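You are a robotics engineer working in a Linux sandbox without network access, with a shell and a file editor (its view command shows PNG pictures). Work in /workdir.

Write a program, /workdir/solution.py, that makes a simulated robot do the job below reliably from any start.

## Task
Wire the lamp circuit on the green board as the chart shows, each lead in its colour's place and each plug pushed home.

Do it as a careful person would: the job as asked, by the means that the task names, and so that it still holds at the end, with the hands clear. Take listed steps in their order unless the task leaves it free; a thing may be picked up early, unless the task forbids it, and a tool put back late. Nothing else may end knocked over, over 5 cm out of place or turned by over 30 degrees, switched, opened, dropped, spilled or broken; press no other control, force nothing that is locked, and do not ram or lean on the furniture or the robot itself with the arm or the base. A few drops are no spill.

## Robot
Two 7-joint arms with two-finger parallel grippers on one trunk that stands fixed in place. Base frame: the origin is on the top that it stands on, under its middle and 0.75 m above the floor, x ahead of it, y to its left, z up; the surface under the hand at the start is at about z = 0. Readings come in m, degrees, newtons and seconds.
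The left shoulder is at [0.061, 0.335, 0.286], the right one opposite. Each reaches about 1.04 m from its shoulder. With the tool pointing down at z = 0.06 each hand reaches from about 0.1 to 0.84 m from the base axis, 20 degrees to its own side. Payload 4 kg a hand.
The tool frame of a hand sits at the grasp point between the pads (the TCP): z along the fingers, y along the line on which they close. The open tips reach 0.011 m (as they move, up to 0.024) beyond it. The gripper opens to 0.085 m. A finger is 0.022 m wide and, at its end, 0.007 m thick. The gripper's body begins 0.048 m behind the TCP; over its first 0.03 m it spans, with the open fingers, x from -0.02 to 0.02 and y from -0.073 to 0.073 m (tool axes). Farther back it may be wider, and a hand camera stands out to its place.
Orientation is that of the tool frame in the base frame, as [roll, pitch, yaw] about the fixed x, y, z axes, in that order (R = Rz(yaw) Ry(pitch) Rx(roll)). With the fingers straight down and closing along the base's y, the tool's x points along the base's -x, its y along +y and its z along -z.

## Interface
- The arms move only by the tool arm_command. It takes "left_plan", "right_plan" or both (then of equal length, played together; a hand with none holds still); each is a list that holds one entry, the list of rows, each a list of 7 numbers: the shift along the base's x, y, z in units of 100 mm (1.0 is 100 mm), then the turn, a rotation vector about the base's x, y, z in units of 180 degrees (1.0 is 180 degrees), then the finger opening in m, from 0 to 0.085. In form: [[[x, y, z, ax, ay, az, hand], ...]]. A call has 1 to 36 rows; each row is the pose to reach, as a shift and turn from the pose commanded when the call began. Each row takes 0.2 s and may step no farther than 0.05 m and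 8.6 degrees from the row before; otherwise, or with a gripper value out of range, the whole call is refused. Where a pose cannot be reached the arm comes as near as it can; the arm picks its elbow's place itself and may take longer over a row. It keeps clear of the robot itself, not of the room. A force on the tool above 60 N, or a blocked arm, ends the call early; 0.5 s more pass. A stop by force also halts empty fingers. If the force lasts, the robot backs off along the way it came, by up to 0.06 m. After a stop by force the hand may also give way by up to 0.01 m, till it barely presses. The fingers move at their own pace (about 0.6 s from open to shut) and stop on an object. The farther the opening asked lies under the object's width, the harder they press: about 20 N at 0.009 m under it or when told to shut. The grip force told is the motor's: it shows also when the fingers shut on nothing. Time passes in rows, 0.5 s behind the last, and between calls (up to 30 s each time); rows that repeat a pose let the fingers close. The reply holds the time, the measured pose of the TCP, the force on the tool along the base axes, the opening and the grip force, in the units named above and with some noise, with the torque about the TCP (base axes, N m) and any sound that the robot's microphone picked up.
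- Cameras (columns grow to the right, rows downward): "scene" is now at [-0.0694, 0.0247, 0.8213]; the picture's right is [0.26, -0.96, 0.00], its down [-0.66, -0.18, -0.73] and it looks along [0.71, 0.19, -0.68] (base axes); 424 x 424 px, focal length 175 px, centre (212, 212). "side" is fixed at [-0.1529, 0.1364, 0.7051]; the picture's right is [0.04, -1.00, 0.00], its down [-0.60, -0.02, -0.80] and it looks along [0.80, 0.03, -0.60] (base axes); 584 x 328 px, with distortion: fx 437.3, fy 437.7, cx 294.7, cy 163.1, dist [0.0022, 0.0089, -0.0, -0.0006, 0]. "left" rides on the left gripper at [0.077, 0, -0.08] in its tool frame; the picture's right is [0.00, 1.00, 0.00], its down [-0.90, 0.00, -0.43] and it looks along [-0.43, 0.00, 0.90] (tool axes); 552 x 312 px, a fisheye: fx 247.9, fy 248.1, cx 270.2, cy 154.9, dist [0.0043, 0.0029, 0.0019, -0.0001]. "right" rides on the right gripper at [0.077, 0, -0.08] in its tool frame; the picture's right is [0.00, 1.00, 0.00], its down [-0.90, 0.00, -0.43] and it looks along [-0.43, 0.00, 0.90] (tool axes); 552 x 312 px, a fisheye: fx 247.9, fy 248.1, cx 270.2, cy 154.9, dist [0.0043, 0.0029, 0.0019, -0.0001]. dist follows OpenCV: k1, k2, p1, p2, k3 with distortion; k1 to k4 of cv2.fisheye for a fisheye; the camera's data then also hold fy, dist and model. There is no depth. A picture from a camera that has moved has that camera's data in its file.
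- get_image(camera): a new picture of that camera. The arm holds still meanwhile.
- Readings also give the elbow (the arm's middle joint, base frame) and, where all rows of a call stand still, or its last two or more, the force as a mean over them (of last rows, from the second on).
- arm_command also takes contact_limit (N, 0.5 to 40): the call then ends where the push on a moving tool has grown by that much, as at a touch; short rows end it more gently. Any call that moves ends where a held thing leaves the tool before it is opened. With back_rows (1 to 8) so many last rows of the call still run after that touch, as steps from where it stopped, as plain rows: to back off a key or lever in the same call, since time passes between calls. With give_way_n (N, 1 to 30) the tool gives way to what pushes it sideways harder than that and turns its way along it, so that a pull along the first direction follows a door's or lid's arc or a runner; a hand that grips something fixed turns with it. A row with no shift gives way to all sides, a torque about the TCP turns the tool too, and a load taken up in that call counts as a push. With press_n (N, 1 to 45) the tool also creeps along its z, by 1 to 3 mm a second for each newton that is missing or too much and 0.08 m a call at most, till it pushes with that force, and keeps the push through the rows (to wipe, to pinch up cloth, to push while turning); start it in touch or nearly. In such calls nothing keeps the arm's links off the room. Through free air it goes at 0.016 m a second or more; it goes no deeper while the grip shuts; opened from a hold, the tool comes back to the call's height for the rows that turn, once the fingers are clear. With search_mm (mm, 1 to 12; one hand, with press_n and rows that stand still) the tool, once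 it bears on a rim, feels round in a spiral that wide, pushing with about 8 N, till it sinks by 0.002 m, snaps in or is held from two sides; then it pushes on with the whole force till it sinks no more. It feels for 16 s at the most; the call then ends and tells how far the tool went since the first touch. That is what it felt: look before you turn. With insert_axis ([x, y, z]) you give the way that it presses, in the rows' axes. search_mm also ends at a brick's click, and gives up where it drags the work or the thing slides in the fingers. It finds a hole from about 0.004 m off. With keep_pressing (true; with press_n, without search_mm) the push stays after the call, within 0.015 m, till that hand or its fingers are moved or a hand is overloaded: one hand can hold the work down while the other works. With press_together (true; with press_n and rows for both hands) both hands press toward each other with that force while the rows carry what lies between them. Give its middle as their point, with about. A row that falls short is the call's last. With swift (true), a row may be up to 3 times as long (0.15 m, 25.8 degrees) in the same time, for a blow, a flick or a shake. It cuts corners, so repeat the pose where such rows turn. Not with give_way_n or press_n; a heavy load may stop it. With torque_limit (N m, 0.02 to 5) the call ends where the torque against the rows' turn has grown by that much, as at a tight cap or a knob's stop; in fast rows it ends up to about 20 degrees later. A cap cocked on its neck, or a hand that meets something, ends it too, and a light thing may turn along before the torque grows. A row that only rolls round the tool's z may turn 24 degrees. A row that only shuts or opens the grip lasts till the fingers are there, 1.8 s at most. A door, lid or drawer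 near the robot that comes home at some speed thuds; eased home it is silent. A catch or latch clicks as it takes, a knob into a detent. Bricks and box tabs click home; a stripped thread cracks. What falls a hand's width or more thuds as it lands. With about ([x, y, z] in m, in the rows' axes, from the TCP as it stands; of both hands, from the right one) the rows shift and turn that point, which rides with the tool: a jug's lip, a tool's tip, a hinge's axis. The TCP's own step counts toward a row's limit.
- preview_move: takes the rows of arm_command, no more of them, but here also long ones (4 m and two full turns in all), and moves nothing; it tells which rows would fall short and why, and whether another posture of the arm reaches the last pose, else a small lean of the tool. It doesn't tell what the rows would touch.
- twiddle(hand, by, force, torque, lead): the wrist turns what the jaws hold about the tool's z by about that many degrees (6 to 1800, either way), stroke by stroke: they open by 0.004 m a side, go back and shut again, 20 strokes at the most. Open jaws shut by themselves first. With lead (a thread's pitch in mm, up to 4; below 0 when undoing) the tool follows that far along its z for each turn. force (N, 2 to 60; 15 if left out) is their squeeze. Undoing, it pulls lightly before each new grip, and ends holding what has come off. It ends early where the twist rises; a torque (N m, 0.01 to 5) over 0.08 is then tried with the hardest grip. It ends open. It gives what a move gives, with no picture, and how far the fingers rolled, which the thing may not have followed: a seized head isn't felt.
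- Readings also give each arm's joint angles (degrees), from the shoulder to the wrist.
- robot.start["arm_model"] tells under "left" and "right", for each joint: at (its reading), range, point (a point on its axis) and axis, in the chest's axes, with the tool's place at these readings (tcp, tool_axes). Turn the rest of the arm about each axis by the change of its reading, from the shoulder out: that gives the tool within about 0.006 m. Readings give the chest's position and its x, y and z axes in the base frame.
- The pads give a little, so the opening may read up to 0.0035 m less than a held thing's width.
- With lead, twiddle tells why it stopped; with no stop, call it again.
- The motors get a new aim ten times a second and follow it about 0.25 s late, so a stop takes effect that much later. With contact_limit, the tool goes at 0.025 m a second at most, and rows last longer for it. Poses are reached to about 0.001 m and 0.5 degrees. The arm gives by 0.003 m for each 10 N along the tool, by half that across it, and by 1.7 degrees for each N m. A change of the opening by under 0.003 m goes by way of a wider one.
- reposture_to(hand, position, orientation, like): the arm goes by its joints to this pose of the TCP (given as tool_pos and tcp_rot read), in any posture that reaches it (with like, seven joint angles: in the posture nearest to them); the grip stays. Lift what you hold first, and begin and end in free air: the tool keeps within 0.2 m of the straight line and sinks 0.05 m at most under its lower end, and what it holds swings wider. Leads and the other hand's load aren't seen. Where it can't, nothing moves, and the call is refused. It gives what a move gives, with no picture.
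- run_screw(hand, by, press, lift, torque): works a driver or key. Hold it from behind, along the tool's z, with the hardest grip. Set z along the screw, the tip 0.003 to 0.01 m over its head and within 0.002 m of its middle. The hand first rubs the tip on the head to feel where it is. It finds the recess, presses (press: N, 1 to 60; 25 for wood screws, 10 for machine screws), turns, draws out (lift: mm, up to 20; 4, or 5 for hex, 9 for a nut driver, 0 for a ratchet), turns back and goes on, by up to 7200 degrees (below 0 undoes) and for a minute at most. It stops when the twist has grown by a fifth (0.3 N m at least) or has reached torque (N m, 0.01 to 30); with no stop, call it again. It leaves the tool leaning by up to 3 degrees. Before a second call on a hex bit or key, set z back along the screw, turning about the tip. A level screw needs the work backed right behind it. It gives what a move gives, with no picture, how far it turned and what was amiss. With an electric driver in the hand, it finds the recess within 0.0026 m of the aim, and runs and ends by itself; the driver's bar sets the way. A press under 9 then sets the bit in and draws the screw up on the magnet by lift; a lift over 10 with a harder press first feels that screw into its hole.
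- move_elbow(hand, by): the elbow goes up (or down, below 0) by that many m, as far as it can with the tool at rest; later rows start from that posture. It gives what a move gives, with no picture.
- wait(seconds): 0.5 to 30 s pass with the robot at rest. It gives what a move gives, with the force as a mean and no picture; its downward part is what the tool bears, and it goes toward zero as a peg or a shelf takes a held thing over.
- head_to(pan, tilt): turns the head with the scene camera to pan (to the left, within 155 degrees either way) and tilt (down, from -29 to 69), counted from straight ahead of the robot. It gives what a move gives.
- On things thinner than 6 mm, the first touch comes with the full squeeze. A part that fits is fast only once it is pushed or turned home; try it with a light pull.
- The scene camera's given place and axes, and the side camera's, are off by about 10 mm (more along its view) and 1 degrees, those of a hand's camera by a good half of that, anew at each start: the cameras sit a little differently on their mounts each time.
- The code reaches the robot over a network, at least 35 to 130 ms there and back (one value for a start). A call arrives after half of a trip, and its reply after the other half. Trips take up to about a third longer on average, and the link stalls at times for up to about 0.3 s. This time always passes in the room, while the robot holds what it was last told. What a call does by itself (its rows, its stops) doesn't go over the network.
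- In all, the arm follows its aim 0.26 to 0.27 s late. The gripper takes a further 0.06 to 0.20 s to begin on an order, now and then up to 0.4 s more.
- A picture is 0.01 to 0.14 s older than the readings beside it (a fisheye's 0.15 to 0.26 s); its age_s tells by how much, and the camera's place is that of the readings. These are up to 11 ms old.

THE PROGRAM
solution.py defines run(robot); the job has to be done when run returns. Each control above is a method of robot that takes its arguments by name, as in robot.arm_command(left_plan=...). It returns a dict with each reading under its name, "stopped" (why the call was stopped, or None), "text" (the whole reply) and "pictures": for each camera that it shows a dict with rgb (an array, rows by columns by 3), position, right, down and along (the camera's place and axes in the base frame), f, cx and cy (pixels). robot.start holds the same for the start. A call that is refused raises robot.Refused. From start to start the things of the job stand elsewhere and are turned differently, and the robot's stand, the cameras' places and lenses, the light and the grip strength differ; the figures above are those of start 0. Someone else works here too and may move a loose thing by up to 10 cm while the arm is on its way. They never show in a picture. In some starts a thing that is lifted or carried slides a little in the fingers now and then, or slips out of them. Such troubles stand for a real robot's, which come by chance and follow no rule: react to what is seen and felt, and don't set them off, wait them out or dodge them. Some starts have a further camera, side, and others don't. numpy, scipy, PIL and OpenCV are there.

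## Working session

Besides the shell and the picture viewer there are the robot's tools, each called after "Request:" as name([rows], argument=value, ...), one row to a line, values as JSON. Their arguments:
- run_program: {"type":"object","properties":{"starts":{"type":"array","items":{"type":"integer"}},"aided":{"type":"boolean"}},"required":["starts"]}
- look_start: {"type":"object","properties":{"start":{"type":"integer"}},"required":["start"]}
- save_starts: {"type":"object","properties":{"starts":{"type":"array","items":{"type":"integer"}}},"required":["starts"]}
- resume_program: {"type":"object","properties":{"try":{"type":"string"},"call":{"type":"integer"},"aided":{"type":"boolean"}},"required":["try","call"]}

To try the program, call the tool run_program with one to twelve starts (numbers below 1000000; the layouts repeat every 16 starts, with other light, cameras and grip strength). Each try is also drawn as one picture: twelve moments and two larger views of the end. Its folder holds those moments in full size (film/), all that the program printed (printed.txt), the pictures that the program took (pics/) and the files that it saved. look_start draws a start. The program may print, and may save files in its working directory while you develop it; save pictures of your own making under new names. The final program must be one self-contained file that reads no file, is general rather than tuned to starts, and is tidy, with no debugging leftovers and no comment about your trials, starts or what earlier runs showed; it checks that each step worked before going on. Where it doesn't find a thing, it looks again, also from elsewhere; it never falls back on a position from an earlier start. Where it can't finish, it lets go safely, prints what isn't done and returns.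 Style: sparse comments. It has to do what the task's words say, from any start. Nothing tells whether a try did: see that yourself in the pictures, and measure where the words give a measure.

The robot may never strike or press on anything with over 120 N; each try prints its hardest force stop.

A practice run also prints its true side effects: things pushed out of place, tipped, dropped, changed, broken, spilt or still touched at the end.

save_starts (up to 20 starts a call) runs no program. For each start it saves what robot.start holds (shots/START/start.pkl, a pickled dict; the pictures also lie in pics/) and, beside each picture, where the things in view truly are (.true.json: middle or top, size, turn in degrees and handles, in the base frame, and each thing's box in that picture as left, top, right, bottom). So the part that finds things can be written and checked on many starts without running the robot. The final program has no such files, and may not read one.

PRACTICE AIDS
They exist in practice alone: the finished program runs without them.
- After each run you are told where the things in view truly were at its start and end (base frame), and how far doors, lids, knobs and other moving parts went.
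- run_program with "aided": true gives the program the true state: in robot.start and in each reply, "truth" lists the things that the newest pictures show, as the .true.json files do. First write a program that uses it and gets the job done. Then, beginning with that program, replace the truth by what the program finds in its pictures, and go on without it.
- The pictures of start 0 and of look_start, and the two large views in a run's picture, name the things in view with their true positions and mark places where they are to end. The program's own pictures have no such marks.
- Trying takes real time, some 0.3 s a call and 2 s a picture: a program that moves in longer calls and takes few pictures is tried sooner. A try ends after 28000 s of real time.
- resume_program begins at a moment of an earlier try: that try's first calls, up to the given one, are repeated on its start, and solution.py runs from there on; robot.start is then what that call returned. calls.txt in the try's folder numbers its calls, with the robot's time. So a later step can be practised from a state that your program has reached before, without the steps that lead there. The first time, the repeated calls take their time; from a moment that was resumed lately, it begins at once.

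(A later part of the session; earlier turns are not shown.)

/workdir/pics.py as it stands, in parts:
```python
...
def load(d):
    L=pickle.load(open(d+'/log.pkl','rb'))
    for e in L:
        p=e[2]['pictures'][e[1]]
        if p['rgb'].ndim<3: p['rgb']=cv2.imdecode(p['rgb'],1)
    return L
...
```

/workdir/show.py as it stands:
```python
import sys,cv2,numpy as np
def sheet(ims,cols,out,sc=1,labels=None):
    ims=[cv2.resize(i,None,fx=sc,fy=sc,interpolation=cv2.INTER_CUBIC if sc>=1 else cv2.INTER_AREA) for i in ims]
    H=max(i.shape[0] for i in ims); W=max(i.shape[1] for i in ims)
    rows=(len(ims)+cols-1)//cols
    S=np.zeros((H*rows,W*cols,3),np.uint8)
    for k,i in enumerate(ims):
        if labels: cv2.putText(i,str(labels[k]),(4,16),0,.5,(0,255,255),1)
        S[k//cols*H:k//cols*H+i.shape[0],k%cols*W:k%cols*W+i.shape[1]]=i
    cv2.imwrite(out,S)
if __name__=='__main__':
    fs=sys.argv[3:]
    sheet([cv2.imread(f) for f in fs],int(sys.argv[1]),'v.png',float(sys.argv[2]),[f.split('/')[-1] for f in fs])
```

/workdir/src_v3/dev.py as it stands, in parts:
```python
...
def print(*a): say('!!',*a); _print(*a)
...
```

```bash
cd /workdir && tail -c +28800 src/e_job.py; cat src/dev.py; cat sum.py nn.sh pics.py
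```

```text
lour)
        return view

    def poke(self, spot):
        """Lower the pin at a spot, and follow it as long as it slides down a socket's rim; tells whether it is in."""
        self.tip_to(spot + 0.003 * UP)
        last = np.inf
        for _ in range(5):
            self.tip_to(np.r_[spot[:2], BOARD_TOP - 0.004], step=0.001, contact_limit=3.5)
            tip, sideways = self.tip(), self.hand.force * [1, 1, 0]
            note("poke", ((tip - spot) * 1e3).round(2), self.hand.force)
            if tip[2] < BOARD_TOP - 0.002:
                return True
            if tip[2] > last - 0.0003 and np.linalg.norm(sideways) < 2:
                break
            if np.linalg.norm(sideways) >= 2:
                spot = tip + 0.0005 * unit(sideways)
            last = tip[2]
        return False

    def enter(self, colour, name):
        """Feel the pin into the hole."""
        hand = self.hand
        self.aim_at(self.clear_socket(colour, name), name)
        for ahead, across in POKES:
            note("spot", round(ahead * 1e3, 1), round(across * 1e3, 1))
            if self.poke(self.socket(name) + ahead * heading(self.side) + across * heading(self.side + 90)):
                return
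            hand.slide_to(hand.tool.o + 0.008 * UP)
            if hand.read("grip_width") < 0.009:
                # The plug may have stayed behind in the socket.
                self.filled.add(name)
            self.check_hold(colour)
        raise Trouble(f"the pin did not find socket {name}")

    def press(self, travel, force):
        """Push down till the plug snaps home or the force is reached; tells whether it snapped."""
        hand = self.hand
        hand.heard = ""
        hand.slide_to(hand.tool.o - travel * UP, step=0.0012, contact_limit=force)
        note("pressed", (hand.force), hand.heard)
        if hand.force[2] > 3:
            hand.slide_to(hand.tool.o)
        return "snap" in hand.heard

    def pin_is_in(self):
        """Whether the socket holds the plug against a light push sideways."""
        hand = self.hand
        start = hand.tool.o + 0.001 * UP
        hand.slide_to(start)
        free = hand.slide_to(start + 0.005 * hand.tool.R[:, 1], step=0.0005, contact_limit=2.5)
        hand.slide_to(start)
        note("pin is in", not free)
        return not free

    def standing(self, view, name):
        """How far the plug in a socket seems to stand proud, and whether it is clearly seen to be home."""
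        colour = self.wiring[name]
        front = not (colour == "red" and name in RED_RINGS)
        plug = Plug.pointing(self.socket(name), -UP, self.board.R[:, 0])
        score, slide = slide_plug(view, colour, plug, np.arange(-PIN, 0.002, 0.0005), front)
        plug, met = fit_plug([view], colour, plug.nudged([0, 0, slide, 0, 0, 0]), [0.0003, 0.0003, 0.002, 0.03, 0.03], (2, 1.5), front)
        note("stands", name, round(score, 2), round(met, 2), ((plug.o - self.socket(name)) * 1e3).round(1), truth=colour)
        gap = plug.o[2] - BOARD_TOP
        if front:
            return gap, score > 0.65 and met > 0.55 and abs(gap) < 0.0015
        return gap, score > 0.55 and met > 0.9 and abs(gap) < 0.0023

    def let_go(self):
        hand = self.hand
        hand.grip(0.026)
        self.held = None
        hand.slide_to(hand.tool.o - 0.04 * hand.tool.R[:, 2])

    def insert(self, colour, name):
        self.enter(colour, name)
        self.snapped.discard(name)
        if self.press(self.tip()[2] - BOARD_TOP + PIN + 0.008, 15):
            self.snapped.add(name)
            self.home.add(name)
        elif self.hand.read("grip_width") > 0.004 and not self.pin_is_in():
            raise Trouble(f"the pin missed socket {name}")
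        note("front", (self.tip() + PIN * UP - self.socket(name)) * 1e3)
        self.filled.add(name)
        self.let_go()

    def push_home(self, name):
        """Take the plug in a socket by its sleeve, and push on its shoulder."""
        hand = self.hand
        corner, tilt = FINGER_CORNER * [-1, 1, 1], -42
        turn = self.best_turn(name, corner + [0.018, 0, 0.02], tilt)

        def pose(height, back):
            return self.socket(name) + height * UP - attitude(turn, tilt) @ (corner + [0, 0, back]), (turn, tilt)

        if np.linalg.norm(hand.tool.o - pose(NECK, 0.04)[0]) > 0.06:
            self.rise_to(pose(0.12, 0.08)[0], (turn, -10), 0.026)
            hand.must_go(pose(NECK, 0.09))
        hand.must_go(pose(NECK, 0.035), opening=0.026)
        view = hand.look()
        self.aim_at(view, name)
        gap, seen_home = self.standing(view, name)
        height = NECK + np.clip(gap, 0.001, 0.009)
        for _ in range(0 if seen_home else 4):
            hand.go(pose(height, 0), pace=0.4)
            width = hand.shut_on(2 * NECK_R)
            note("neck width", width)
            if width < 0.002:
                self.filled.discard(name)
                break
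            if 0.0045 < width < 0.0095:
                if self.press(height - NECK + 0.012, 20) or name not in self.snapped and self.press(0.014, 20):
                    self.snapped.add(name)
                note("corner", hand.tool.out(corner)[2] - BOARD_TOP)
                seen_home = name in self.snapped and hand.tool.out(corner)[2] - BOARD_TOP < NECK + 0.004
                break
            height += 0.004 if width > 0.007 else -0.005
            hand.grip(0.026)
        self.let_go()
        if seen_home:
            self.home.add(name)
            self.checked.add(name)
            return
        if name in self.filled:
            self.unplug(name)
        raise Trouble(f"no plug went home in socket {name}")

    def unplug(self, name):
        """Draw out a plug that will not go home, as when a wire lies under it."""
        hand, colour = self.hand, self.wiring[name]
        self.filled.discard(name)
        spot = self.free_spot(colour, self.socket(name))
        place, angles = self.lay_pose = grasp_pose(spot, 50)
        self.held = spot.inside(Frame(place, attitude(*angles)))
        self.side = self.best_turn(name, self.held.o, -40)
        place, angles = self.upright(name, 0.003 - PIN)
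        note("unplug", name, self.board.into(spot.middle))
        hand.go((place - 0.04 * attitude(*angles)[:, 2], angles), opening=0.026)
        hand.go((place, angles), pace=0.4)
        if hand.shut_on(2 * PLUG_R) < 0.01 or not hand.slide_to(place + 0.025 * UP, step=0.002, contact_limit=14):
            self.filled.add(name)
            self.let_go()

    def inspect(self):
        """Look at the sockets from low down; a plug that is not seen to be home has to be felt."""
        doubtful = self.home - self.checked
        for x, turn in ((-0.18, -125), (0.05, -105), (-0.07, -105), (0.02, -140), (-0.16, -90), (0.13, -85)):
            if not doubtful:
                break
            self.rise_to(*self.vantage((x, -0.17, 0.13), turn, -28))
            view = self.hand.look()
            self.board = self.follow_board(view) or self.board
            doubtful = {name for name in doubtful if not self.standing(view, name)[1]}
        self.home -= doubtful
        return not doubtful

    def step(self, colour):
        proud = [name for name in self.filled - self.home if self.wiring[name] == colour]
        if proud:
            note("== push", proud[0])
            return self.push_home(proud[0])
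        self.overview(colour)
        plug, name = self.choose(colour)
        note("== take", colour, self.board.into(plug.middle).round(3), "to", name)
        self.pick(colour, plug)
        self.checked.clear()
        if colour in self.caught:
            self.free_wire(colour)
        self.carry(colour, name)
        self.insert(colour, name)

    def work(self):
        Hand(self.robot, "right").go((np.array([0.36, -0.33, 0.3]), (180, 0)))
        self.find_board()
        self.rise_to(np.r_[self.hand.tool.o[:2], 0.37], (165, 0))
        self.survey()
        self.read_chart()
        ends = {colour: [name for name in SOCKETS if self.wiring[name] == colour] for colour in COLOURS}
        order = sorted(COLOURS, key=lambda colour: np.linalg.norm(np.subtract(*(SOCKETS[name] for name in ends[colour]))))
        failures = dict.fromkeys(order, 0)
        for _ in range(30):
            left = [colour for colour in order if not self.home.issuperset(ends[colour]) and failures[colour] < 8]
            if not left:
                if self.inspect() or max(failures.values()) >= 8:
                    break
                continue
            colour = min(left, key=lambda colour: failures[colour] // 3)
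            try:
                self.step(colour)
            except (Trouble, self.robot.Refused) as trouble:
                print(f"Trying again: {trouble}.")
                failures[colour] += 1
                self.put_down()
            if self.hand.read("grip_width") < self.hand.opening - 0.01:
                raise Trouble("the fingers do not open")

    def withdraw(self):
        self.put_down()
        if self.board is not None:
            self.rise_to(*self.vantage((0, -0.17, 0.28), -90, 3))


def run(robot):
    job = Job(robot)
    for part in (job.work, job.withdraw):
        try:
            part()
        except (Trouble, robot.Refused) as trouble:
            print(f"Stopped: {trouble}.")
    missing = [name for name in SOCKETS if name not in job.home]
    print(f"Not done: no plug is home in {', '.join(missing)}." if missing else "All six plugs are home.")




import pickle, traceback
LOG=[]; OUT=[]; ALL=[]
np.set_printoptions(precision=4,suppress=True,linewidth=200)
def say(*a): OUT.append(' '.join(str(x) for x in a))
_print=print
def print(*a): say('!!',*a); _print(*a)
class Spy:
    def __init__(s,r): s.r=r; s.start=r.start; s.Refused=r.Refused; s.last=r.start; s.n=0
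    def __getattr__(s,name):
        f=getattr(s.r,name)
        def call(**kw):
            r=f(**kw); s.n+=1
            if name=='get_image':
                LOG.append((s.n,kw['camera'],{**s.last,**r},snap())); say(f'   #{s.n} pic',kw['camera'],len(LOG)-1)
            elif name!='preview_move':
                s.last=r; h='right' if 'right_plan' in kw or kw.get('hand')=='right' else 'left'
                ex={k[:70]:v for k,v in r.items() if not k.startswith(('left_','right_','chest','head','stopped')) and 'joints allow' not in k and k not in('truth','pictures','text','time')}
                a=angles_of(Rot.from_euler('xyz',r[h+'_tcp_rot'],degrees=True).as_matrix())
                say(f'   #{s.n} {r["time"]}',name[:4],h[0],{k:v for k,v in kw.items() if k in('contact_limit',)} or '',r[h+'_tool_pos'],a.round().astype(int),'F',r.get(h+'_mean force',r[h+'_wrist_force']),'w',r[h+'_grip_width'],r[h+'_finger_force'],'q',np.round(r[h+'_joint angles']).astype(int),'e',r[h+'_elbow'][2],(r['stopped'] or '')[:90],ex or '')
            return r
        return call
JOB=[]
def snap():
    if not JOB: return None
    j=JOB[0]; f=lambda x: None if x is None else (x.o,x.R)
    return dict(mount=j.hand.mount,board=f(j.board),chart=f(j.chart),held=f(j.held),filled=set(j.filled),home=set(j.home),wiring=dict(j.wiring),room=j.room,tool=f(j.hand.tool))
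def note(*a,truth=None):
    T=[(t['centre'],t.get('tilt')) for t in LOG[-1][2].get('truth',[]) if t['name']==f'{truth} plug'] if truth and LOG else ''
    say(*[round(float(x),4) if isinstance(x,(float,np.floating)) else x for x in a],T or '')
_run=run; _init=Job.__init__
def _init2(s,r): _init(s,r); JOB[:]=[s]
Job.__init__=_init2
def run(robot):
    try: _run(Spy(robot))
    except Exception: print(traceback.format_exc())
    finally:
        for e in LOG:
            p=e[2]['pictures'][e[1]]; p['rgb']=cv2.imencode('.png',p['rgb'])[1]
            e[2]['pictures']={e[1]:p}; e[2].pop('arm_model',None)
        pickle.dump(LOG,open('log.pkl','wb')); open('notes.txt','w').write('\n'.join(OUT)+'\n')
# short digest of runs
import sys,re,glob
for d in sys.argv[1:]:
    N=open(d+'/notes.txt').read().split('\n')
    t=[l.split()[1] for l in N if re.match(r'   #\d+ [\d.]+ ',l)][-1]
    print('##',d,'t',t,'takes',sum(l.startswith('== take') for l in N),'push',[l.split()[2] for l in N if l.startswith('== push')],'pokes',sum(l.startswith('spot') for l in N),'freed',sum(l.startswith('freed') for l in N),'lifts',sum(' move l' in l for l in N),'gap',min([float(l.split()[1]) for l in N if l.startswith('elbow')]+[9]))
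    pic=None
    for l in N:
        if re.match(r'   #\d+ pic',l): pic=l.split()[-1]
        if l.startswith(('!!','pin is')) or ('out of reach' in l and ' move l' not in l) or re.search(r"\{'(?!contact_limit|heard': 'snap'|left hand out of|stops so far)",l) and l.startswith('   #') or ('stopped' in l and 'as much as was asked' not in l): print('   ',pic,l[:260].strip())
        if l.startswith('hold'):
            v=[float(x) for x in re.search(r'\[([^\]]*)\]',l).group(1).split()]
            if max(map(abs,v))>1.5: print('   ',pic,l[:170])
# notes without the routine lines
grep -v -e '^  seen' -e '^board' -e '^aim' -e '^hold' -e '^again' -e '^chart' -e '^survey' $1/notes.txt | awk '/^   #/{ if ($0 ~ /pic/) {p=$NF; next}; if ($0 !~ /stopped|reach|heard/) next} {print "["p"]", $0}' | cut -c1-${2:-200}
import sys,pickle,cv2,numpy as np
from show import sheet
def load(d):
    L=pickle.load(open(d+'/log.pkl','rb'))
    for e in L:
        p=e[2]['pictures'][e[1]]
        if p['rgb'].ndim<3: p['rgb']=cv2.imdecode(p['rgb'],1)
    return L
if __name__=='__main__':
    C={}; ims=[]; d=None; lab=[]
    for a in sys.argv[3:]:
        if '/' in a: d=a; C[d]=load(d); continue
        e=C[d][int(a)]; ims.append((255*(e[2]['pictures'][e[1]]['rgb'][:,:,::-1]/255)**.75).astype(np.uint8)); lab.append(d.split('start')[-1]+':'+a)
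    sheet(ims,int(sys.argv[1]),'v.png',float(sys.argv[2]),lab)
```

```bash
cd /workdir && sh nn.sh runs/031_start171 170 | head -230
```

```text
[4] elbow 0.1949 0.2077 
[5] == take yellow [-0.185 -0.237 -0.026] to B 
[5] elbow 0.1607 0.1916 
[6] elbow 0.1358 0.1943 
[7] measured 1.0 1.0 [0.5546 0.1244 0.0071] -0.8467 
[7] grasp (0.0, array([0.5663, 0.1395, 0.0249]), (-127.82567205566895, 50.0), 0.03) False 
[7] elbow 0.1146 0.1767 
[7] elbow 0.1488 0.1743 
[9] elbow 0.2195 0.2162 
[10] elbow 0.2187 0.2142 
[11] elbow 0.2179 0.2112 
[12] across [0. 0. 0.] 
[12] spot -0.5 0.0 
[12]    #36 103.5 arm_ l {'contact_limit': 3.5} [0.5726, 0.3755, 0.0776] [-95 -40   0] F [0.3, 0.9, 0.6] w 0.0127 23.0 q [30 51 21 92 31 51 58] e 0.5514 stopped in row 6 
[12] poke [ 0.73 -1.26  0.33] [0.3 0.9 0.6] 
[12] poke [-0.58  1.16 -2.96] [-2.58 -0.55  1.91] 
[12]    #38 109.7 arm_ l {'contact_limit': 15} [0.5717, 0.3774, 0.0638] [-95 -41   0] F [-4.77, -3.13, 17.09] w 0.0127 23.6 q [30 52 21 92 31 50 56] e 0.5394 stopped in r
[12] pressed [-4.77 -3.13 17.09] snap 
[12] front [-0.1038  1.4455  0.6654] 
[12] elbow 0.2141 0.2119 
[12] elbow 0.2106 0.2084 
[13] == take yellow [ 0.242 -0.178 -0.026] to C 
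[13] elbow 0.1945 0.1836 
[14] elbow 0.21 0.1916 
[15] measured 1.0 1.0 [0.8074 0.465  0.0068] -0.2771 
[15] grasp (0.0, array([0.7973, 0.4488, 0.0249]), (58.04617187984741, 50.0), 0.03) False 
[15] elbow 0.2159 0.193 
[15] elbow 0.2154 0.1907 
[17] elbow 0.2012 0.1943 
[18] elbow 0.2005 0.1928 
[19] elbow 0.2006 0.1911 
[20] across [0. 0. 0.] 
[20] spot -0.5 0.0 
[20] poke [-0.88  0.29 -3.07] [-1.17 -0.21  1.87] 
[20]    #66 168.2 arm_ l {'contact_limit': 15} [0.6129, 0.4243, 0.0667] [-60 -41   0] F [2.0, 1.2, 0.6] w 0.0127 22.8 q [15 67 21 54 14 84 53] e 0.449 stopped in row 17 (
[20] pressed [2.  1.2 0.6]  
[20]    #68 171.3 arm_ l {'contact_limit': 2.5} [0.612, 0.4245, 0.0675] [-60 -40   0] F [0.2, -0.4, -0.2] w 0.0127 23.3 q [15 66 21 55 14 84 53] e 0.4542 stopped in row 5
[20] pin is in True 
[20] front [-0.7754  0.4585  2.9347] 
[20] == push C 
[20] elbow 0.2027 0.1927 
[21] stands C 0.76 1.0 [0.1 0.1 2.8] 
[21] elbow 0.2019 0.1907 
[21] neck width 0.0072 
[21]    #77 186.6 arm_ l {'contact_limit': 20} [0.6084, 0.4326, 0.0906] [-59 -42   1] F [1.1, 0.5, 2.4] w 0.0072 22.7 q [15 65 22 54 16 86 54] e 0.4597 stopped in row 13 
[21] pressed [1.1 0.5 2.4] snap 
[21] corner 0.033 
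[21] elbow 0.2022 0.1972 
[21] elbow 0.2102 0.2082 
[22] == take red [-0.104 -0.189 -0.026] to A 
[22] elbow 0.1642 0.1746 
[23] elbow 0.1686 0.1818 
[24] measured 1.0 1.0 [0.5758 0.2148 0.0075] -1.0514 
[24] grasp (0.0, array([0.5857, 0.2312, 0.0249]), (-121.11080882889208, 50.0), 0.03) False 
[24] elbow 0.1355 0.1572 
[24] elbow 0.1309 0.1525 
[26] elbow 0.2197 0.2186 
[27] elbow 0.2197 0.2176 
[28] elbow 0.2197 0.2157 
[29] across [0. 0. 0.] 
[29] spot -0.5 0.0 
[29] poke [-0.4  -0.64 -3.18] [-0.59 -0.06  2.09] 
[29]    #103 237.4 arm_ l {'contact_limit': 15} [0.5294, 0.3337, 0.0634] [-95 -41   0] F [0.1, 0.4, 0.9] w 0.0127 20.0 q [37 51 22 98 29 50 52] e 0.5499 stopped in row 17
[29] pressed [0.1 0.4 0.9] snap 
[29] front [-0.1986 -0.0517  0.387 ] 
[29] elbow 0.2178 0.2161 
[29] elbow 0.2114 0.2083 
[30] == take red [ 0.204 -0.149 -0.026] to + 
[30] elbow 0.2027 0.1969 
[31] elbow 0.174 0.1661 
[32] measured 0.97 0.98 [0.7596 0.4596 0.0113] 19.5384 
[32] grasp (0.0, array([0.7478, 0.4603, 0.0348]), (-3.544039922398099, 30.461608347786484), 0.03) False 
[32] elbow 0.1892 0.1796 
[32] elbow 0.1839 0.1742 
[34]    #121 277.4 arm_ l {'contact_limit': 3.5} [0.5813, 0.3508, 0.1273] [-34   0   0] F [1.3, 0.9, -1.8] w 0.0129 19.9 q [ 16  41  31  87 -24  59  56] e 0.602 stopped i
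[34] !! Trying again: the red lead is held back.
[34] elbow 0.1878 0.178 
[34] elbow 0.1967 0.1848 
[34] elbow 0.2137 0.2083 
[35] == take red [ 0.197 -0.156 -0.026] to + 
[35] elbow 0.2167 0.2026 
[36] elbow 0.2006 0.1875 
[37] measured 0.94 0.98 [0.7594 0.4462 0.0154] 30.8494 
[37] grasp (0.0, array([0.7538, 0.4422, 0.0411]), (35.895790127872544, 19.15062767718691), 0.03) False 
[37] elbow 0.2059 0.1838 
[37] elbow 0.2053 0.181 
[39] elbow 0.1826 0.1624 
[39] freed 0.0644 [-3.36  0.62  0.22] 
[40]    #143 342.2 arm_ l {'contact_limit': 3.5} [0.5328, 0.2935, 0.1382] [-79  -7   0] F [0.7, 1.1, -2.4] w 0.013 22.7 q [ 30  37  34  94 -16  57  86] e 0.6222 stopped i
[40] !! Trying again: the red lead is held back.
[40] elbow 0.1556 0.1889 
[40] elbow 0.2088 0.194 
[40] elbow 0.2151 0.2081 
[41] == take red [ 0.188 -0.203 -0.026] to + 
[41] elbow 0.2156 0.2028 
[42] elbow 0.2046 0.1935 
[43] measured 0.97 1.0 [0.7869 0.4092 0.0121] 22.1262 
[43] grasp (0.0, array([0.7784, 0.4026, 0.0358]), (37.67149763554579, 27.873769152404744), 0.03) False 
[43] elbow 0.2086 0.1915 
[43] elbow 0.2078 0.1892 
[45] elbow 0.1659 0.1649 
[45] freed 0.1115 [-4.38  0.61  0.26] 
[46]    #166 418.7 arm_ l {'contact_limit': 3.5} [0.4745, 0.2615, 0.1436] [-95 -21   0] F [1.8, 1.1, -0.2] w 0.0128 20.6 q [ 21  31  -4 103  26  57  54] e 0.6462 stopped 
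[46] !! Trying again: the red lead is held back.
[46] elbow 0.2068 0.1917 
[46] elbow 0.2012 0.191 
[46] elbow 0.209 0.2082 
[47] == take blue [ 0.287 -0.085 -0.026] to D 
[47] elbow 0.1956 0.1804 
[48] elbow 0.2003 0.1832 
[49] measured 1.0 1.0 [0.7719 0.5614 0.007 ] -0.6298 
[49] grasp (0.5, array([0.7617, 0.5478, 0.0258]), (53.25987070999827, 45.0), 0.03) False 
[49] elbow 0.2061 0.1814 
[49] elbow 0.2041 0.1774 
[51] elbow 0.1829 0.1773 
[51] freed 0.0738 [ 0.05 -0.16 -0.25] 
[52] elbow 0.1955 0.1973 
[53] elbow 0.1928 0.1944 
[54] elbow 0.1894 0.1907 
[55] across [0. 0. 0.] 
[55] spot -0.5 0.0 
[55]    #197 496.6 arm_ l {'contact_limit': 3.5} [0.6472, 0.4641, 0.0747] [-75 -44   0] F [-1.4, -1.3, -0.3] w 0.013 19.9 q [ 6 65 -1 57 42 81 52] e 0.4638 stopped in row
[55] poke [-0.13 -0.49 -1.31] [-1.4 -1.3 -0.3] 
[55] poke [ 0.67  0.48 -0.31] [-1.04 -0.47  3.14] 
[56] spot -1.8 -0.8 
[56]    #202 503.5 arm_ l {'contact_limit': 3.5} [0.6467, 0.4644, 0.0756] [-75 -44   0] F [0.4, -0.6, 1.5] w 0.013 20.2 q [ 6 65 -1 57 42 81 52] e 0.4658 stopped in row 8
[56] poke [ 0.78 -1.22 -0.38] [ 0.4 -0.6  1.5] 
[56] poke [ 0.83 -1.51 -3.18] [ 0.43 -2.1   2.55] 
[56]    #204 509.5 arm_ l {'contact_limit': 15} [0.6474, 0.464, 0.0626] [-74 -45   1] F [-4.08, -4.09, 15.64] w 0.013 19.5 q [ 6 67 -1 57 42 81 51] e 0.4545  {'heard': 's
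[56] pressed [-4.08 -4.09 15.64] snap 
[56] front [0.125  0.2524 0.8556] 
[56] elbow 0.1841 0.1929 
[56] elbow 0.2036 0.2085 
[57] == take blue [-0.148 -0.138 -0.026] to - 
[57] elbow 0.1517 0.1835 
[58] elbow 0.1495 0.1885 
[59] measured 1.0 0.85 [0.5092 0.2198 0.0068] 1.2031 
[59] grasp (0.5, array([0.5183, 0.2341, 0.0258]), (-122.66265091898306, 45.0), 0.03) False 
[59] elbow 0.1183 0.1731 
[59] elbow 0.1666 0.1684 
[61] elbow 0.2197 0.2197 
[62] elbow 0.2197 0.2197 
[63] elbow 0.2197 0.2197 
[64] across [0. 0. 0.] 
[64] spot -0.5 0.0 
[64] poke [-0.9  -0.56 -2.72] [ 1.29 -0.96  2.43] 
[64]    #232 564.3 arm_ l {'contact_limit': 15} [0.4618, 0.2591, 0.0638] [-95 -46   0] F [-0.1, -0.9, 0.7] w 0.0127 19.7 q [ 61  56  38 101  12  53  55] e 0.5175 stopped 
[64] pressed [-0.1 -0.9  0.7] snap 
[64] front [-0.8423 -0.1357  1.077 ] 
[64] elbow 0.2197 0.2194 
[64] elbow 0.215 0.208 
[65] == take red [ 0.127 -0.201 -0.026] to + 
[65] elbow 0.2182 0.208 
[66] elbow 0.2169 0.2055 
[67] measured 1.0 1.0 [0.7436 0.3687 0.0074] 0.2776 
[67] grasp (0.0, array([0.7288, 0.3567, 0.0249]), (38.873132882184336, 50.0), 0.03) False 
[67] elbow 0.2197 0.2074 
[67] elbow 0.2197 0.2055 
[68] !! Trying again: the red plug has moved.
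[68] elbow 0.214 0.2044 
[68] elbow 0.2095 0.2079 
[69] == take red [ 0.155 -0.217 -0.026] to + 
[69] elbow 0.2116 0.2012 
[70] elbow 0.217 0.2034 
[71] measured 1.0 0.97 [0.7747 0.3767 0.0071] -0.1753 
[71] grasp (0.0, array([0.7629, 0.3617, 0.0249]), (51.83864092268567, 50.0), 0.03) False 
[71] elbow 0.2197 0.2055 
[71] elbow 0.2197 0.2041 
[73] elbow 0.1894 0.1759 
[73] freed 0.1416 [-5.68  1.03  0.87] 
[74] elbow 0.2154 0.2197 
[75] elbow 0.2133 0.2197 
[76] elbow 0.2097 0.2197 
[77] across [0. 0. 0.] 
[77] spot -0.5 0.0 
[77]    #272 660.7 arm_ l {'contact_limit': 3.5} [0.4196, 0.2987, 0.078] [-115  -39    0] F [-0.6, -0.3, -0.1] w 0.0129 19.6 q [ 12  44 -35 125  72  67  12] e 0.5892 stop
[77] poke [-0.17 -0.68 -0.68] [-0.6 -0.3 -0.1] 
[77]    #273 661.8 arm_ l {'contact_limit': 3.5} [0.4197, 0.2987, 0.078] [-115  -40    0] F [-1.1, -0.4, 0.6] w 0.0129 19.8 q [ 12  44 -35 125  72  67  12] e 0.5885 stopp
[77] poke [ 0.17 -0.52 -0.59] [-1.1 -0.4  0.6] 
[78] spot -1.8 -0.8 
[78]    #277 667.0 arm_ l {'contact_limit': 3.5} [0.4195, 0.3004, 0.0787] [-115  -40    0] F [-0.5, -1.7, 0.4] w 0.0129 19.9 q [ 12  44 -35 125  73  67  12] e 0.5922 stop
[78] poke [ 0.2  -0.56 -0.17] [-0.5 -1.7  0.4] 
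[78]    #278 668.3 arm_ l {'contact_limit': 3.5} [0.4195, 0.3004, 0.0786] [-115  -40    0] F [-0.6, -1.0, 0.9] w 0.0129 19.8 q [ 12  44 -35 125  73  67  12] e 0.5922 stop
[78] poke [ 0.13 -0.53 -0.27] [-0.6 -1.   0.9] 
[79] spot -1.8 0.8 
[79]    #282 672.9 arm_ l {'contact_limit': 3.5} [0.4204, 0.2999, 0.0788] [-115  -40    0] F [-1.3, -0.4, 0.4] w 0.0129 19.8 q [ 12  44 -35 125  72  67  12] e 0.5897 stop
[79] poke [-0.38 -0.12  0.45] [-1.3 -0.4  0.4] 
[79]    #283 674.1 arm_ l {'contact_limit': 3.5} [0.4203, 0.2998, 0.0788] [-115  -40    0] F [0.1, 0.1, 1.5] w 0.0129 20.2 q [ 12  44 -35 125  72  67  12] e 0.5897 stoppe
[79] poke [-0.48 -0.22  0.45] [0.1 0.1 1.5] 
[80] spot -3.1 0.0 
[80]    #287 679.0 arm_ l {'contact_limit': 3.5} [0.4214, 0.3016, 0.079] [-115  -40    0] F [-0.4, -0.8, 0.2] w 0.0129 19.7 q [ 12  44 -34 125  73  66  12] e 0.5927 stopp
[80] poke [0.55 0.27 0.34] [-0.4 -0.8  0.2] 
[80]    #288 680.7 arm_ l {'contact_limit': 3.5} [0.4211, 0.3018, 0.079] [-115  -40    0] F [0.3, -1.3, 1.0] w 0.0129 19.9 q [ 12  44 -34 125  73  66  12] e 0.5927 stoppe
[80] poke [0.17 0.51 0.34] [ 0.3 -1.3  1. ] 
[81] spot 0.8 -0.8 
[81] poke [ 0.51  0.11 -3.42] [-0.19  0.21  2.53] 
[81]    #293 689.9 arm_ l {'contact_limit': 15} [0.4189, 0.2981, 0.0648] [-115  -40    0] F [1.2, -0.1, 0.2] w 0.0129 19.2 q [ 14  46 -33 125  74  66   9] e 0.581 stopped
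[81] pressed [ 1.2 -0.1  0.2] snap 
[81] front [-0.4665 -0.4335  0.1433] 
[81] elbow 0.2103 0.2197 
[81] elbow 0.2084 0.2192 
[82] stands C 0.0 0.0 [ 0.  0. 14.] 
[82] stands A 0.67 1.0 [0.  0.  1.2] 
[82] stands D 0.24 0.28 [0.  0.  1.5] 
[82] stands B 0.78 0.87 [-0.   0.   0.9] 
[82] stands + 0.42 0.92 [-0.  -0.1  4.9] 
[82] stands - 0.83 0.98 [-0.2  0.   0.4] 
[82] elbow 0.2042 0.2188 
[82] elbow 0.1828 0.1942 
[83] stands + 0.63 0.87 [-0.  -0.1  0.6] 
[83] stands C 0.82 0.93 [-0.   0.   4.4] 
[83] stands D 0.83 0.93 [-0.1 -0.   1. ] 
[83] elbow 0.1772 0.1959 
[83] elbow 0.196 0.211 
[84] stands C 0.72 0.76 [0.3 0.1 4.5] 
[84] stands + 0.68 0.79 [-0.  -0.   1.1] 
[84] elbow 0.192 0.2116 
[84] elbow 0.19 0.2103 
[85] stands + 0.68 0.89 [0.  0.1 0.1] 
[85] stands C 0.77 0.8 [0.2 0.1 4.8] 
[85] elbow 0.1818 0.2076 
[85] elbow 0.2018 0.2151 
[86] stands C 0.57 0.85 [ 0.2 -0.   5. ] 
[86] stands + 0.67 0.74 [-0.  -0.1  3.8] 
[86] elbow 0.2022 0.2165 
[86] elbow 0.1716 0.1831 
[87] stands + -0.04 0.5 [-0.  -0.  10.5] 
[87] stands C 0.81 0.98 [-0.2 -0.1  4. ] 
[87] == push C 
[87] elbow 0.1772 0.1925 
```

```bash
cd /workdir && python3 pics.py 3 1.0 runs/031_start171 5 13 22 30 35 41 47 57 65 69 && ls runs/031_start171 runs/031_start171/film
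```

```text
runs/031_start171:
calls.txt
film
film.png
log.pkl
notes.txt
pics
printed.txt
solution.py

runs/031_start171/film:
00_0s.png
01_47s.png
02_74s.png
03_110s.png
04_145s.png
05_182s.png
06_227s.png
07_288s.png
08_379s.png
09_513s.png
10_645s.png
11_770s.png
```

View /workdir/v.png

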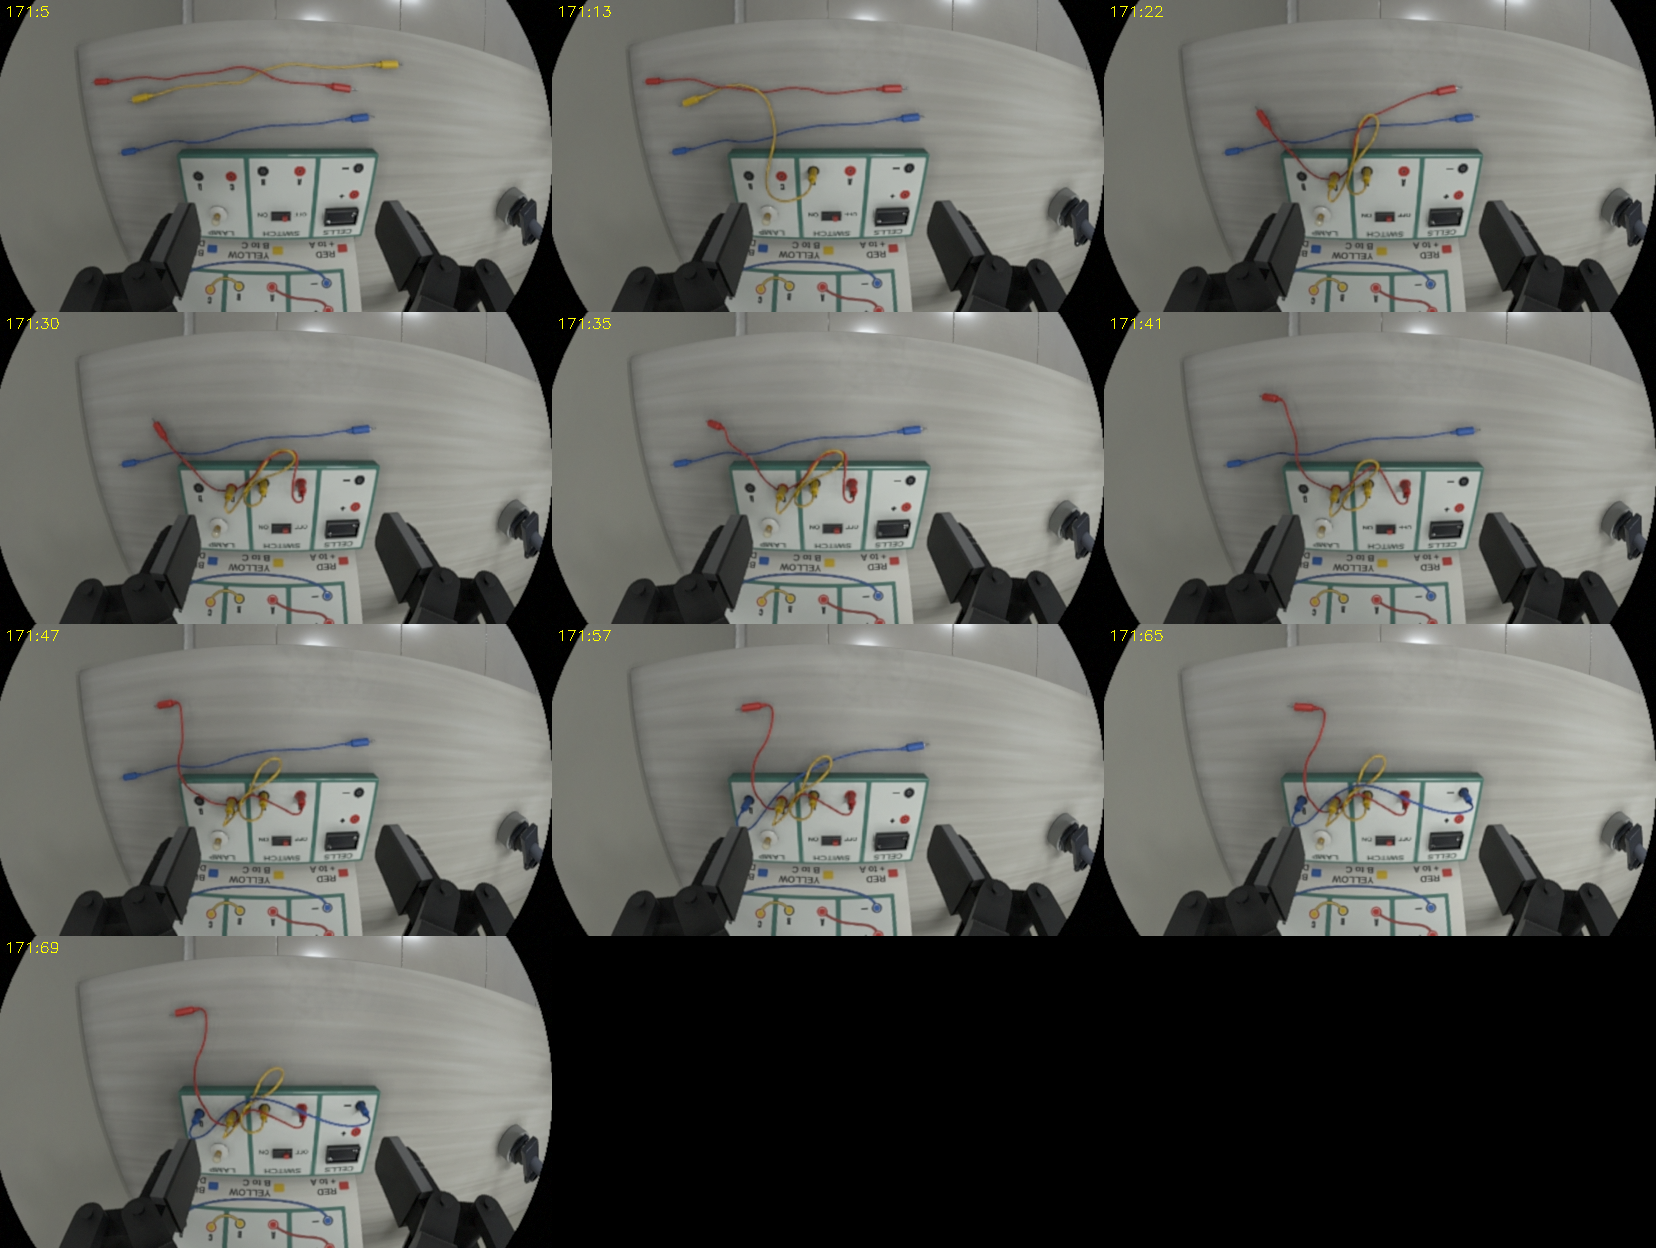

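```bash
cd /workdir && sh nn.sh runs/031_start171 190 | tail -n +228 | grep -v elbow; cat runs/031_start171/printed.txt | cut -c1-400; python3 - <<'E'
from pics import load
from show import sheet
import cv2,numpy as np
L=load('runs/031_start171'); print(len(L))
E
python3 pics.py 2 1.6 runs/031_start171 19 20 21 83 87 88
```

```text
[87] stands C 0.81 0.98 [-0.2 -0.1  4. ] 
[87] == push C 
[88] stands C 0.72 0.93 [-0.2  0.1  4.9] 
[88] neck width 0.0068 
[88]    #319 734.9 arm_ l {'contact_limit': 20} [0.6081, 0.4328, 0.0888] [-60 -43   0] F [-4.3, -0.59, 19.75] w 0.0068 23.4 q [ -1  67 -22  53  50  97  37] e 0.4519 stopped in row 16 (left h
[88] pressed [-4.3  -0.59 19.75]  
[88] corner 0.0317 
[88] == push + 
[89] stands + 0.67 0.95 [-0.1  0.1  1.7] 
[90] stands D 0.3 0.33 [0.  0.  1.8] 
[90] stands B 0.68 0.89 [-0.   0.   1.1] 
[90] stands - 0.82 0.98 [-0.1  0.   0.5] 
[90] stands A 0.66 0.97 [0.1 0.  1.1] 
[91] stands D 0.84 0.89 [0.  0.  0.9] 
[91] !! All six plugs are home.
Trying again: the red lead is held back.
Trying again: the red lead is held back.
Trying again: the red lead is held back.
Trying again: the red plug has moved.
All six plugs are home.
92
```

View /workdir/v.png

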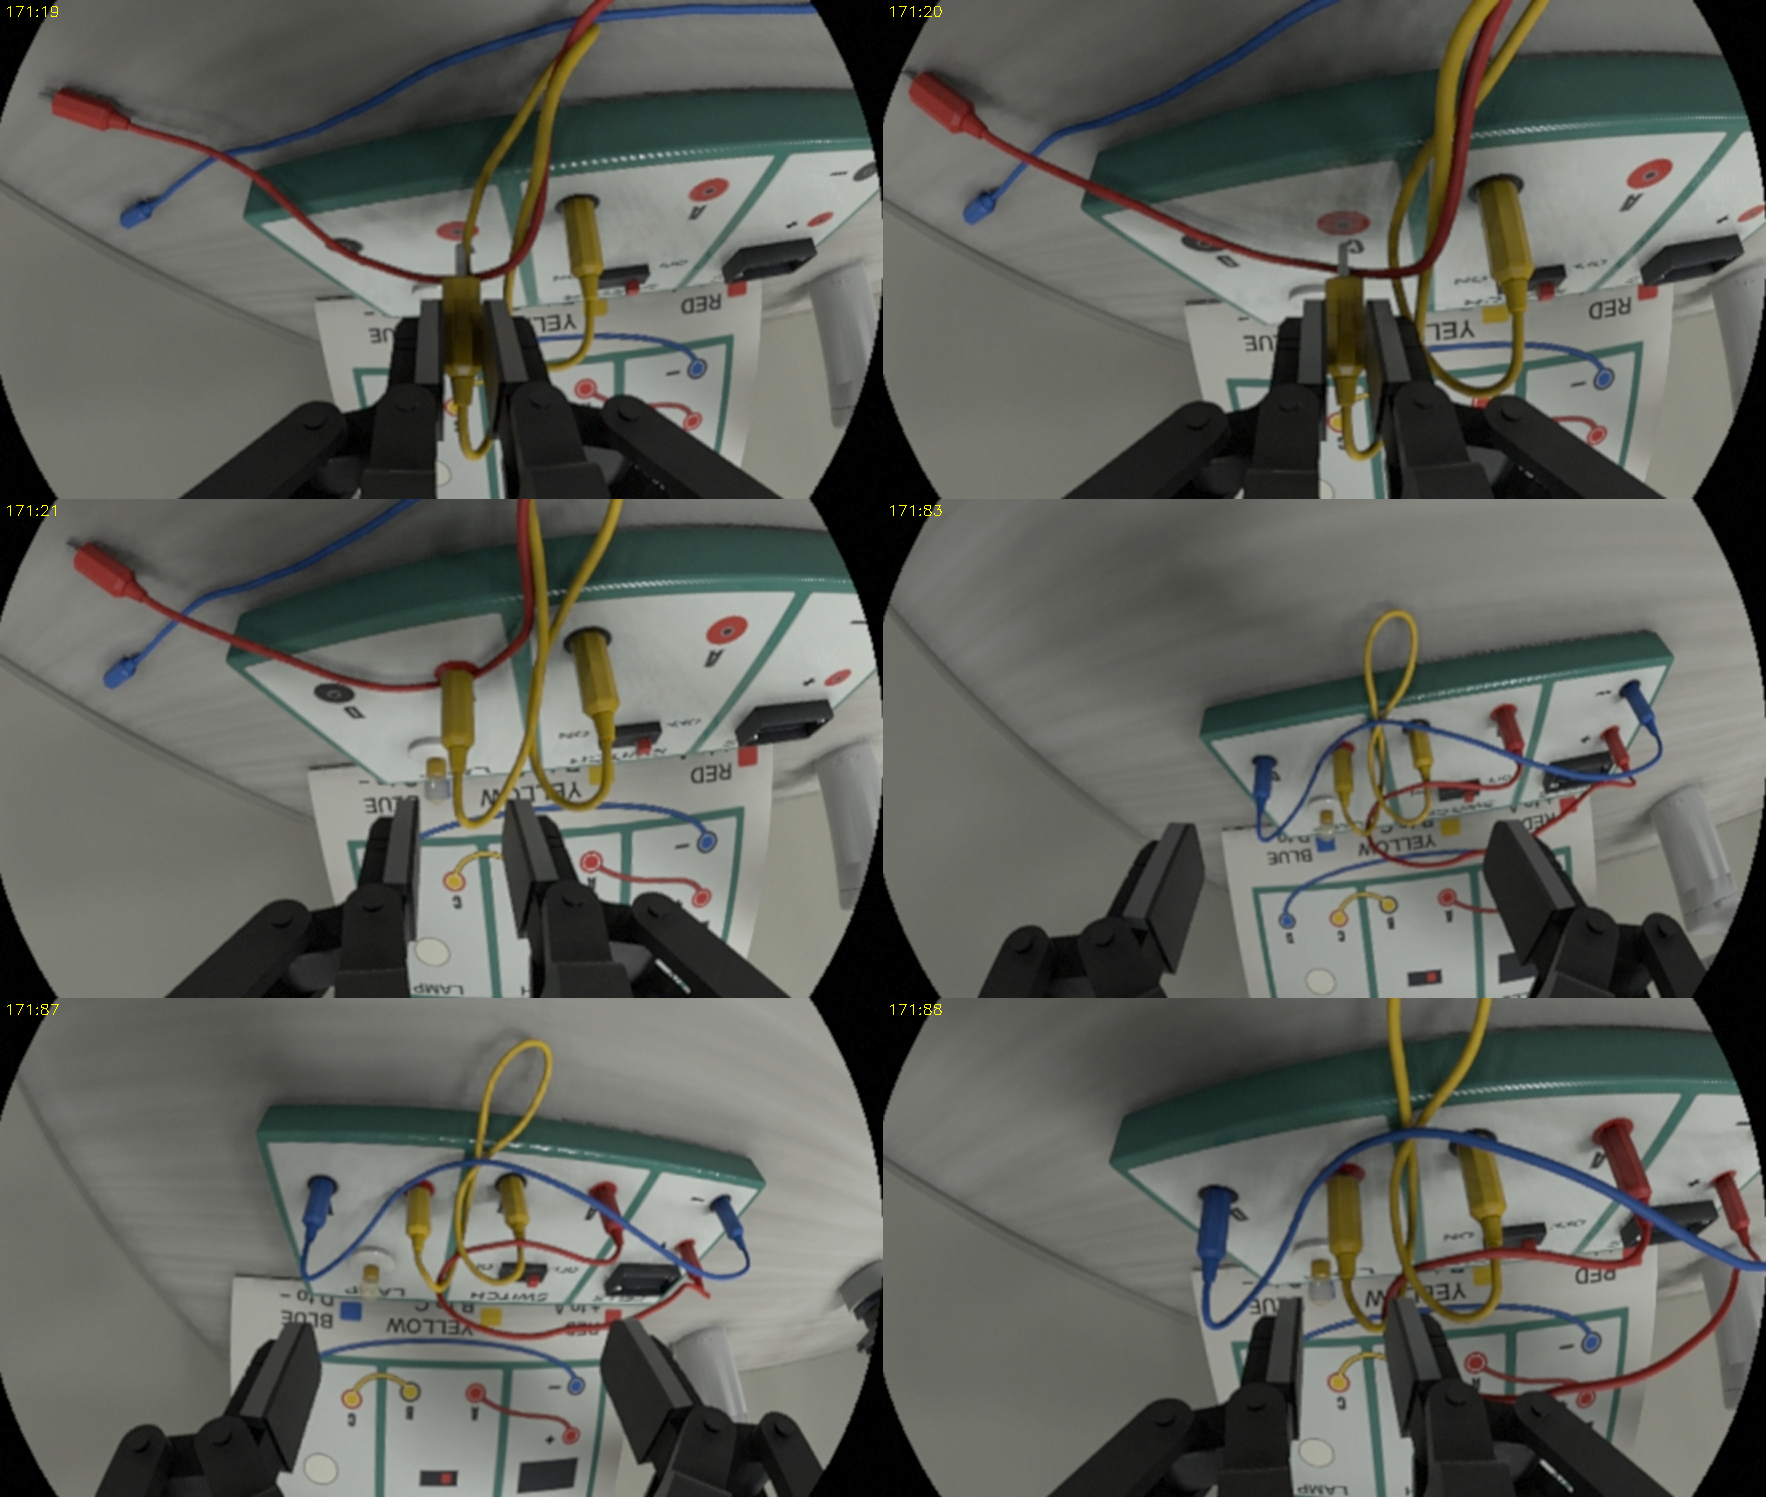

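```bash
cd /workdir && for d in runs/016* runs/022* runs/031*; do [ -f $d/notes.txt ] && grep -B6 '^corner' $d/notes.txt | grep -e '^corner' -e '^pressed' -e '^stands' | tr '\n' ' ' | sed "s|^|$d |; s/corner \([0-9.]*\) /corner \1\n      /g" | cut -c1-200; done | grep -v '^ *$'; echo; for d in runs/016* runs/022* runs/031*; do [ -f $d/notes.txt ] && echo $d $(grep '^front' $d/notes.txt | sed 's/.*\[\(.*\)\].*/\1/' | awk '{printf "%.1f ", $3}'); done
```

```text
runs/016_start43 stands C 0.68 0.65 [-0.1 -0.   1.7]  pressed [1.2 1.1 1.6]   corner 0.0324
       stands A 0.66 0.74 [ 0.1  0.1 -0.6]  pressed [-0.4  1.6  1.3]   corner 0.0312
runs/022_start45 stands + 0.51 0.97 [-0.1  0.1  3.9]  pressed [-1.5 -1.4  1.4] snap  corner 0.0325
       stands A 0.45 0.95 [0.1 0.1 5.9]  pressed [-0.8 -0.2  0.2] snap  corner 0.0321
runs/022_start49 stands C 0.83 1.0 [0.  0.1 5.2]  pressed [-0.8 -0.7  1.2] snap  corner 0.0319
       stands A 0.5 1.0 [0.2 0.  7.3]  pressed [-1.4 -0.9  0.9] snap  corner 0.0317
runs/031_start165 pressed [-2.75 -1.86 21.02] snap  corner 0.03
runs/031_start170 pressed [-2.2  0.1  1.2]   corner 0.0324
runs/031_start171 pressed [1.1 0.5 2.4] snap  corner 0.033
       pressed [-4.3  -0.59 19.75]   corner 0.0317
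runs/031_start174 pressed [-3.36 -2.85 16.39] snap  corner 0.0302
       pressed [0.  0.7 0.9]   corner 0.0322

runs/016_start32 0.1 0.0 -0.1 0.2 1.0 0.5
runs/016_start33 0.3 0.5 0.6 0.2 0.7 -1.4
runs/016_start34 0.1 0.7 -0.0 0.4 1.4 0.0
runs/016_start35 0.7 0.4 0.3 0.3 -0.0 1.4
runs/016_start36
runs/016_start37 0.6 0.3 -0.2 0.1 1.3 1.1
runs/016_start39 0.6 0.7 0.7 0.9 1.5 1.0
runs/016_start40 0.6 0.6 0.5 0.4 0.4 0.8
runs/016_start41 0.2 -0.3 -0.0 -0.0 1.0 0.8
runs/016_start43 0.8 0.5 0.8 0.4 1.5 1.6
runs/022_start44 0.4 0.8 0.6 0.7 1.6 1.7
runs/022_start45 0.4 0.7 2.6 6.1 1.0 0.6
runs/022_start46 0.2 0.1 0.5 0.2 0.8 0.8
runs/022_start47 0.6 0.8 0.4 0.1 1.1 0.8
runs/022_start48 0.3 -0.2 0.2 0.1 0.3 -0.3
runs/022_start49 4.5 0.4 6.6 0.4 0.8 1.7
runs/022_start50 -1.2 0.9 0.1 0.3 1.1 0.7
runs/022_start51
runs/022_start53 1.0 0.7 0.6 0.3 1.0 0.6
runs/022_start54 0.3 0.8 0.1 0.6 0.5 1.1
runs/022_start56 1.3 0.3 0.8 0.5 1.1 1.4
runs/022_start58 1.3 0.9 0.4 0.1 1.2 0.8
runs/031_start160 0.3 0.6 0.2 0.5 0.7 0.7
runs/031_start161 0.0 0.1 0.2 0.1 0.8 1.0
runs/031_start163 0.4 -0.1 -0.1 0.2 0.6 -0.1
runs/031_start165 1.2 5.2 0.8 1.0 2.1 1.1
runs/031_start167 0.3 0.1 -0.0 -0.2 1.0 0.7
runs/031_start168 0.7 0.4 0.6 0.5 0.8 1.4
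runs/031_start169 1.0 0.9 0.8 1.0 1.5 1.2
runs/031_start170 0.8 0.4 0.5 0.8 1.2 0.9
runs/031_start171 0.7 2.9 0.4 0.9 1.1 0.1
runs/031_start172 0.4 0.8 0.5 0.3 0.6 1.0
runs/031_start173 0.7 0.2 0.1 0.3 1.4 1.2
runs/031_start174 0.9 1.1 1.0 0.1 1.2 4.9
```

```bash
cd /workdir && sed -n 60,90p runs/031_start171/calls.txt | cut -c1-160; cat src/exp9.py | head -50; cat ed.py
```

```text
60 157.8 s arm_command
61 158.0 s get_image
62 160.0 s arm_command
63 160.1 s get_image
64 161.8 s arm_command
65 164.3 s arm_command
66 168.2 s arm_command
67 169.6 s arm_command
68 171.3 s arm_command
69 172.7 s arm_command
70 174.3 s arm_command
71 176.2 s arm_command
72 177.8 s arm_command
73 177.9 s get_image
74 180.2 s arm_command
75 181.8 s arm_command
76 183.4 s arm_command
77 186.6 s arm_command
78 188.4 s arm_command
79 190.3 s arm_command
80 192.7 s arm_command
81 195.1 s arm_command
82 195.2 s get_image
83 202.9 s arm_command
84 203.0 s get_image
85 205.7 s arm_command
86 205.8 s get_image
87 208.4 s arm_command
88 210.2 s arm_command
89 210.4 s get_image
90 212.5 s arm_command

# stress test: close many times on a plug that lies against another wire
import random
MODE = "hard"
class Done(BaseException): pass
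def pick(self, colour, rough):
    hand = self.hand
    plug, crowded = self.measure(colour, rough)
    _, place, angles, opening = self.plan_grasp(plug, True)
    hand.must_go((place + 0.05 * UP, angles), opening=opening)
    hand.must_go((place + 0.018 * UP, angles), pace=0.5)
    hand.look()
    rnd = random.Random(int(abs(hand.mount[0]) * 1e7))
    across, along = attitude(*angles)[:, 1], heading(angles[0])
    spot = place.copy()
    for k in range(70):
        hand.slide_to(spot + rnd.uniform(-0.001, 0.001) * UP, step=0.006)
        if MODE == "soft":
            w = hand.grip(0.0115)
            if not hand.reply["stopped"]:
                hand.slide_to(hand.tool.o + 0.008 * UP)
        if not hand.reply["stopped"]:
            w = hand.grip(0.0)
        note("cycle", k, w, hand.reply["stopped"] or "")
        if hand.reply["stopped"] or w < 0.009:
            hand.look()
            break
        slide = 0
        if k % 3 == 0:
            view = hand.look()
            if k == 0: self.held = plug.inside(Frame(place, attitude(*angles)))
            slide = slide_plug(view, colour, self.held.carried_by(hand.tool), np.arange(-0.01, 0.0101, 0.0005))[1]
        spot = place + across * ((0.017 if k % 2 == 0 else 0.0) + rnd.uniform(-0.001, 0.001))
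        a, here = hand.tool.R, np.r_[hand.tool.o[:2], place[2]]
        drop = spot - slide * along
        hand.play([Frame(p, a) for p in (here + 0.009 * UP, (here + drop) / 2 + 0.011 * UP, drop + 0.009 * UP, drop + 0.004 * UP, drop + 0.001 * UP)])
        hand.grip(0.023)
    _print("cycles", k + 1, hand.reply["stopped"], w)
    raise Done
Job.pick = pick
_run0 = _run
def _run(robot):
    try: _run0(robot)
    except Done: pass
def edit(p,pairs):
    s=open(p).read()
    for a,b in pairs:
        if isinstance(a,tuple):
            i=s.index(a[0]); j=s.index(a[1],i); s=s[:i]+b+s[j:]
        else:
            assert s.count(a)==1,(s.count(a),a); s=s.replace(a,b)
    open(p,'w').write(s)
```

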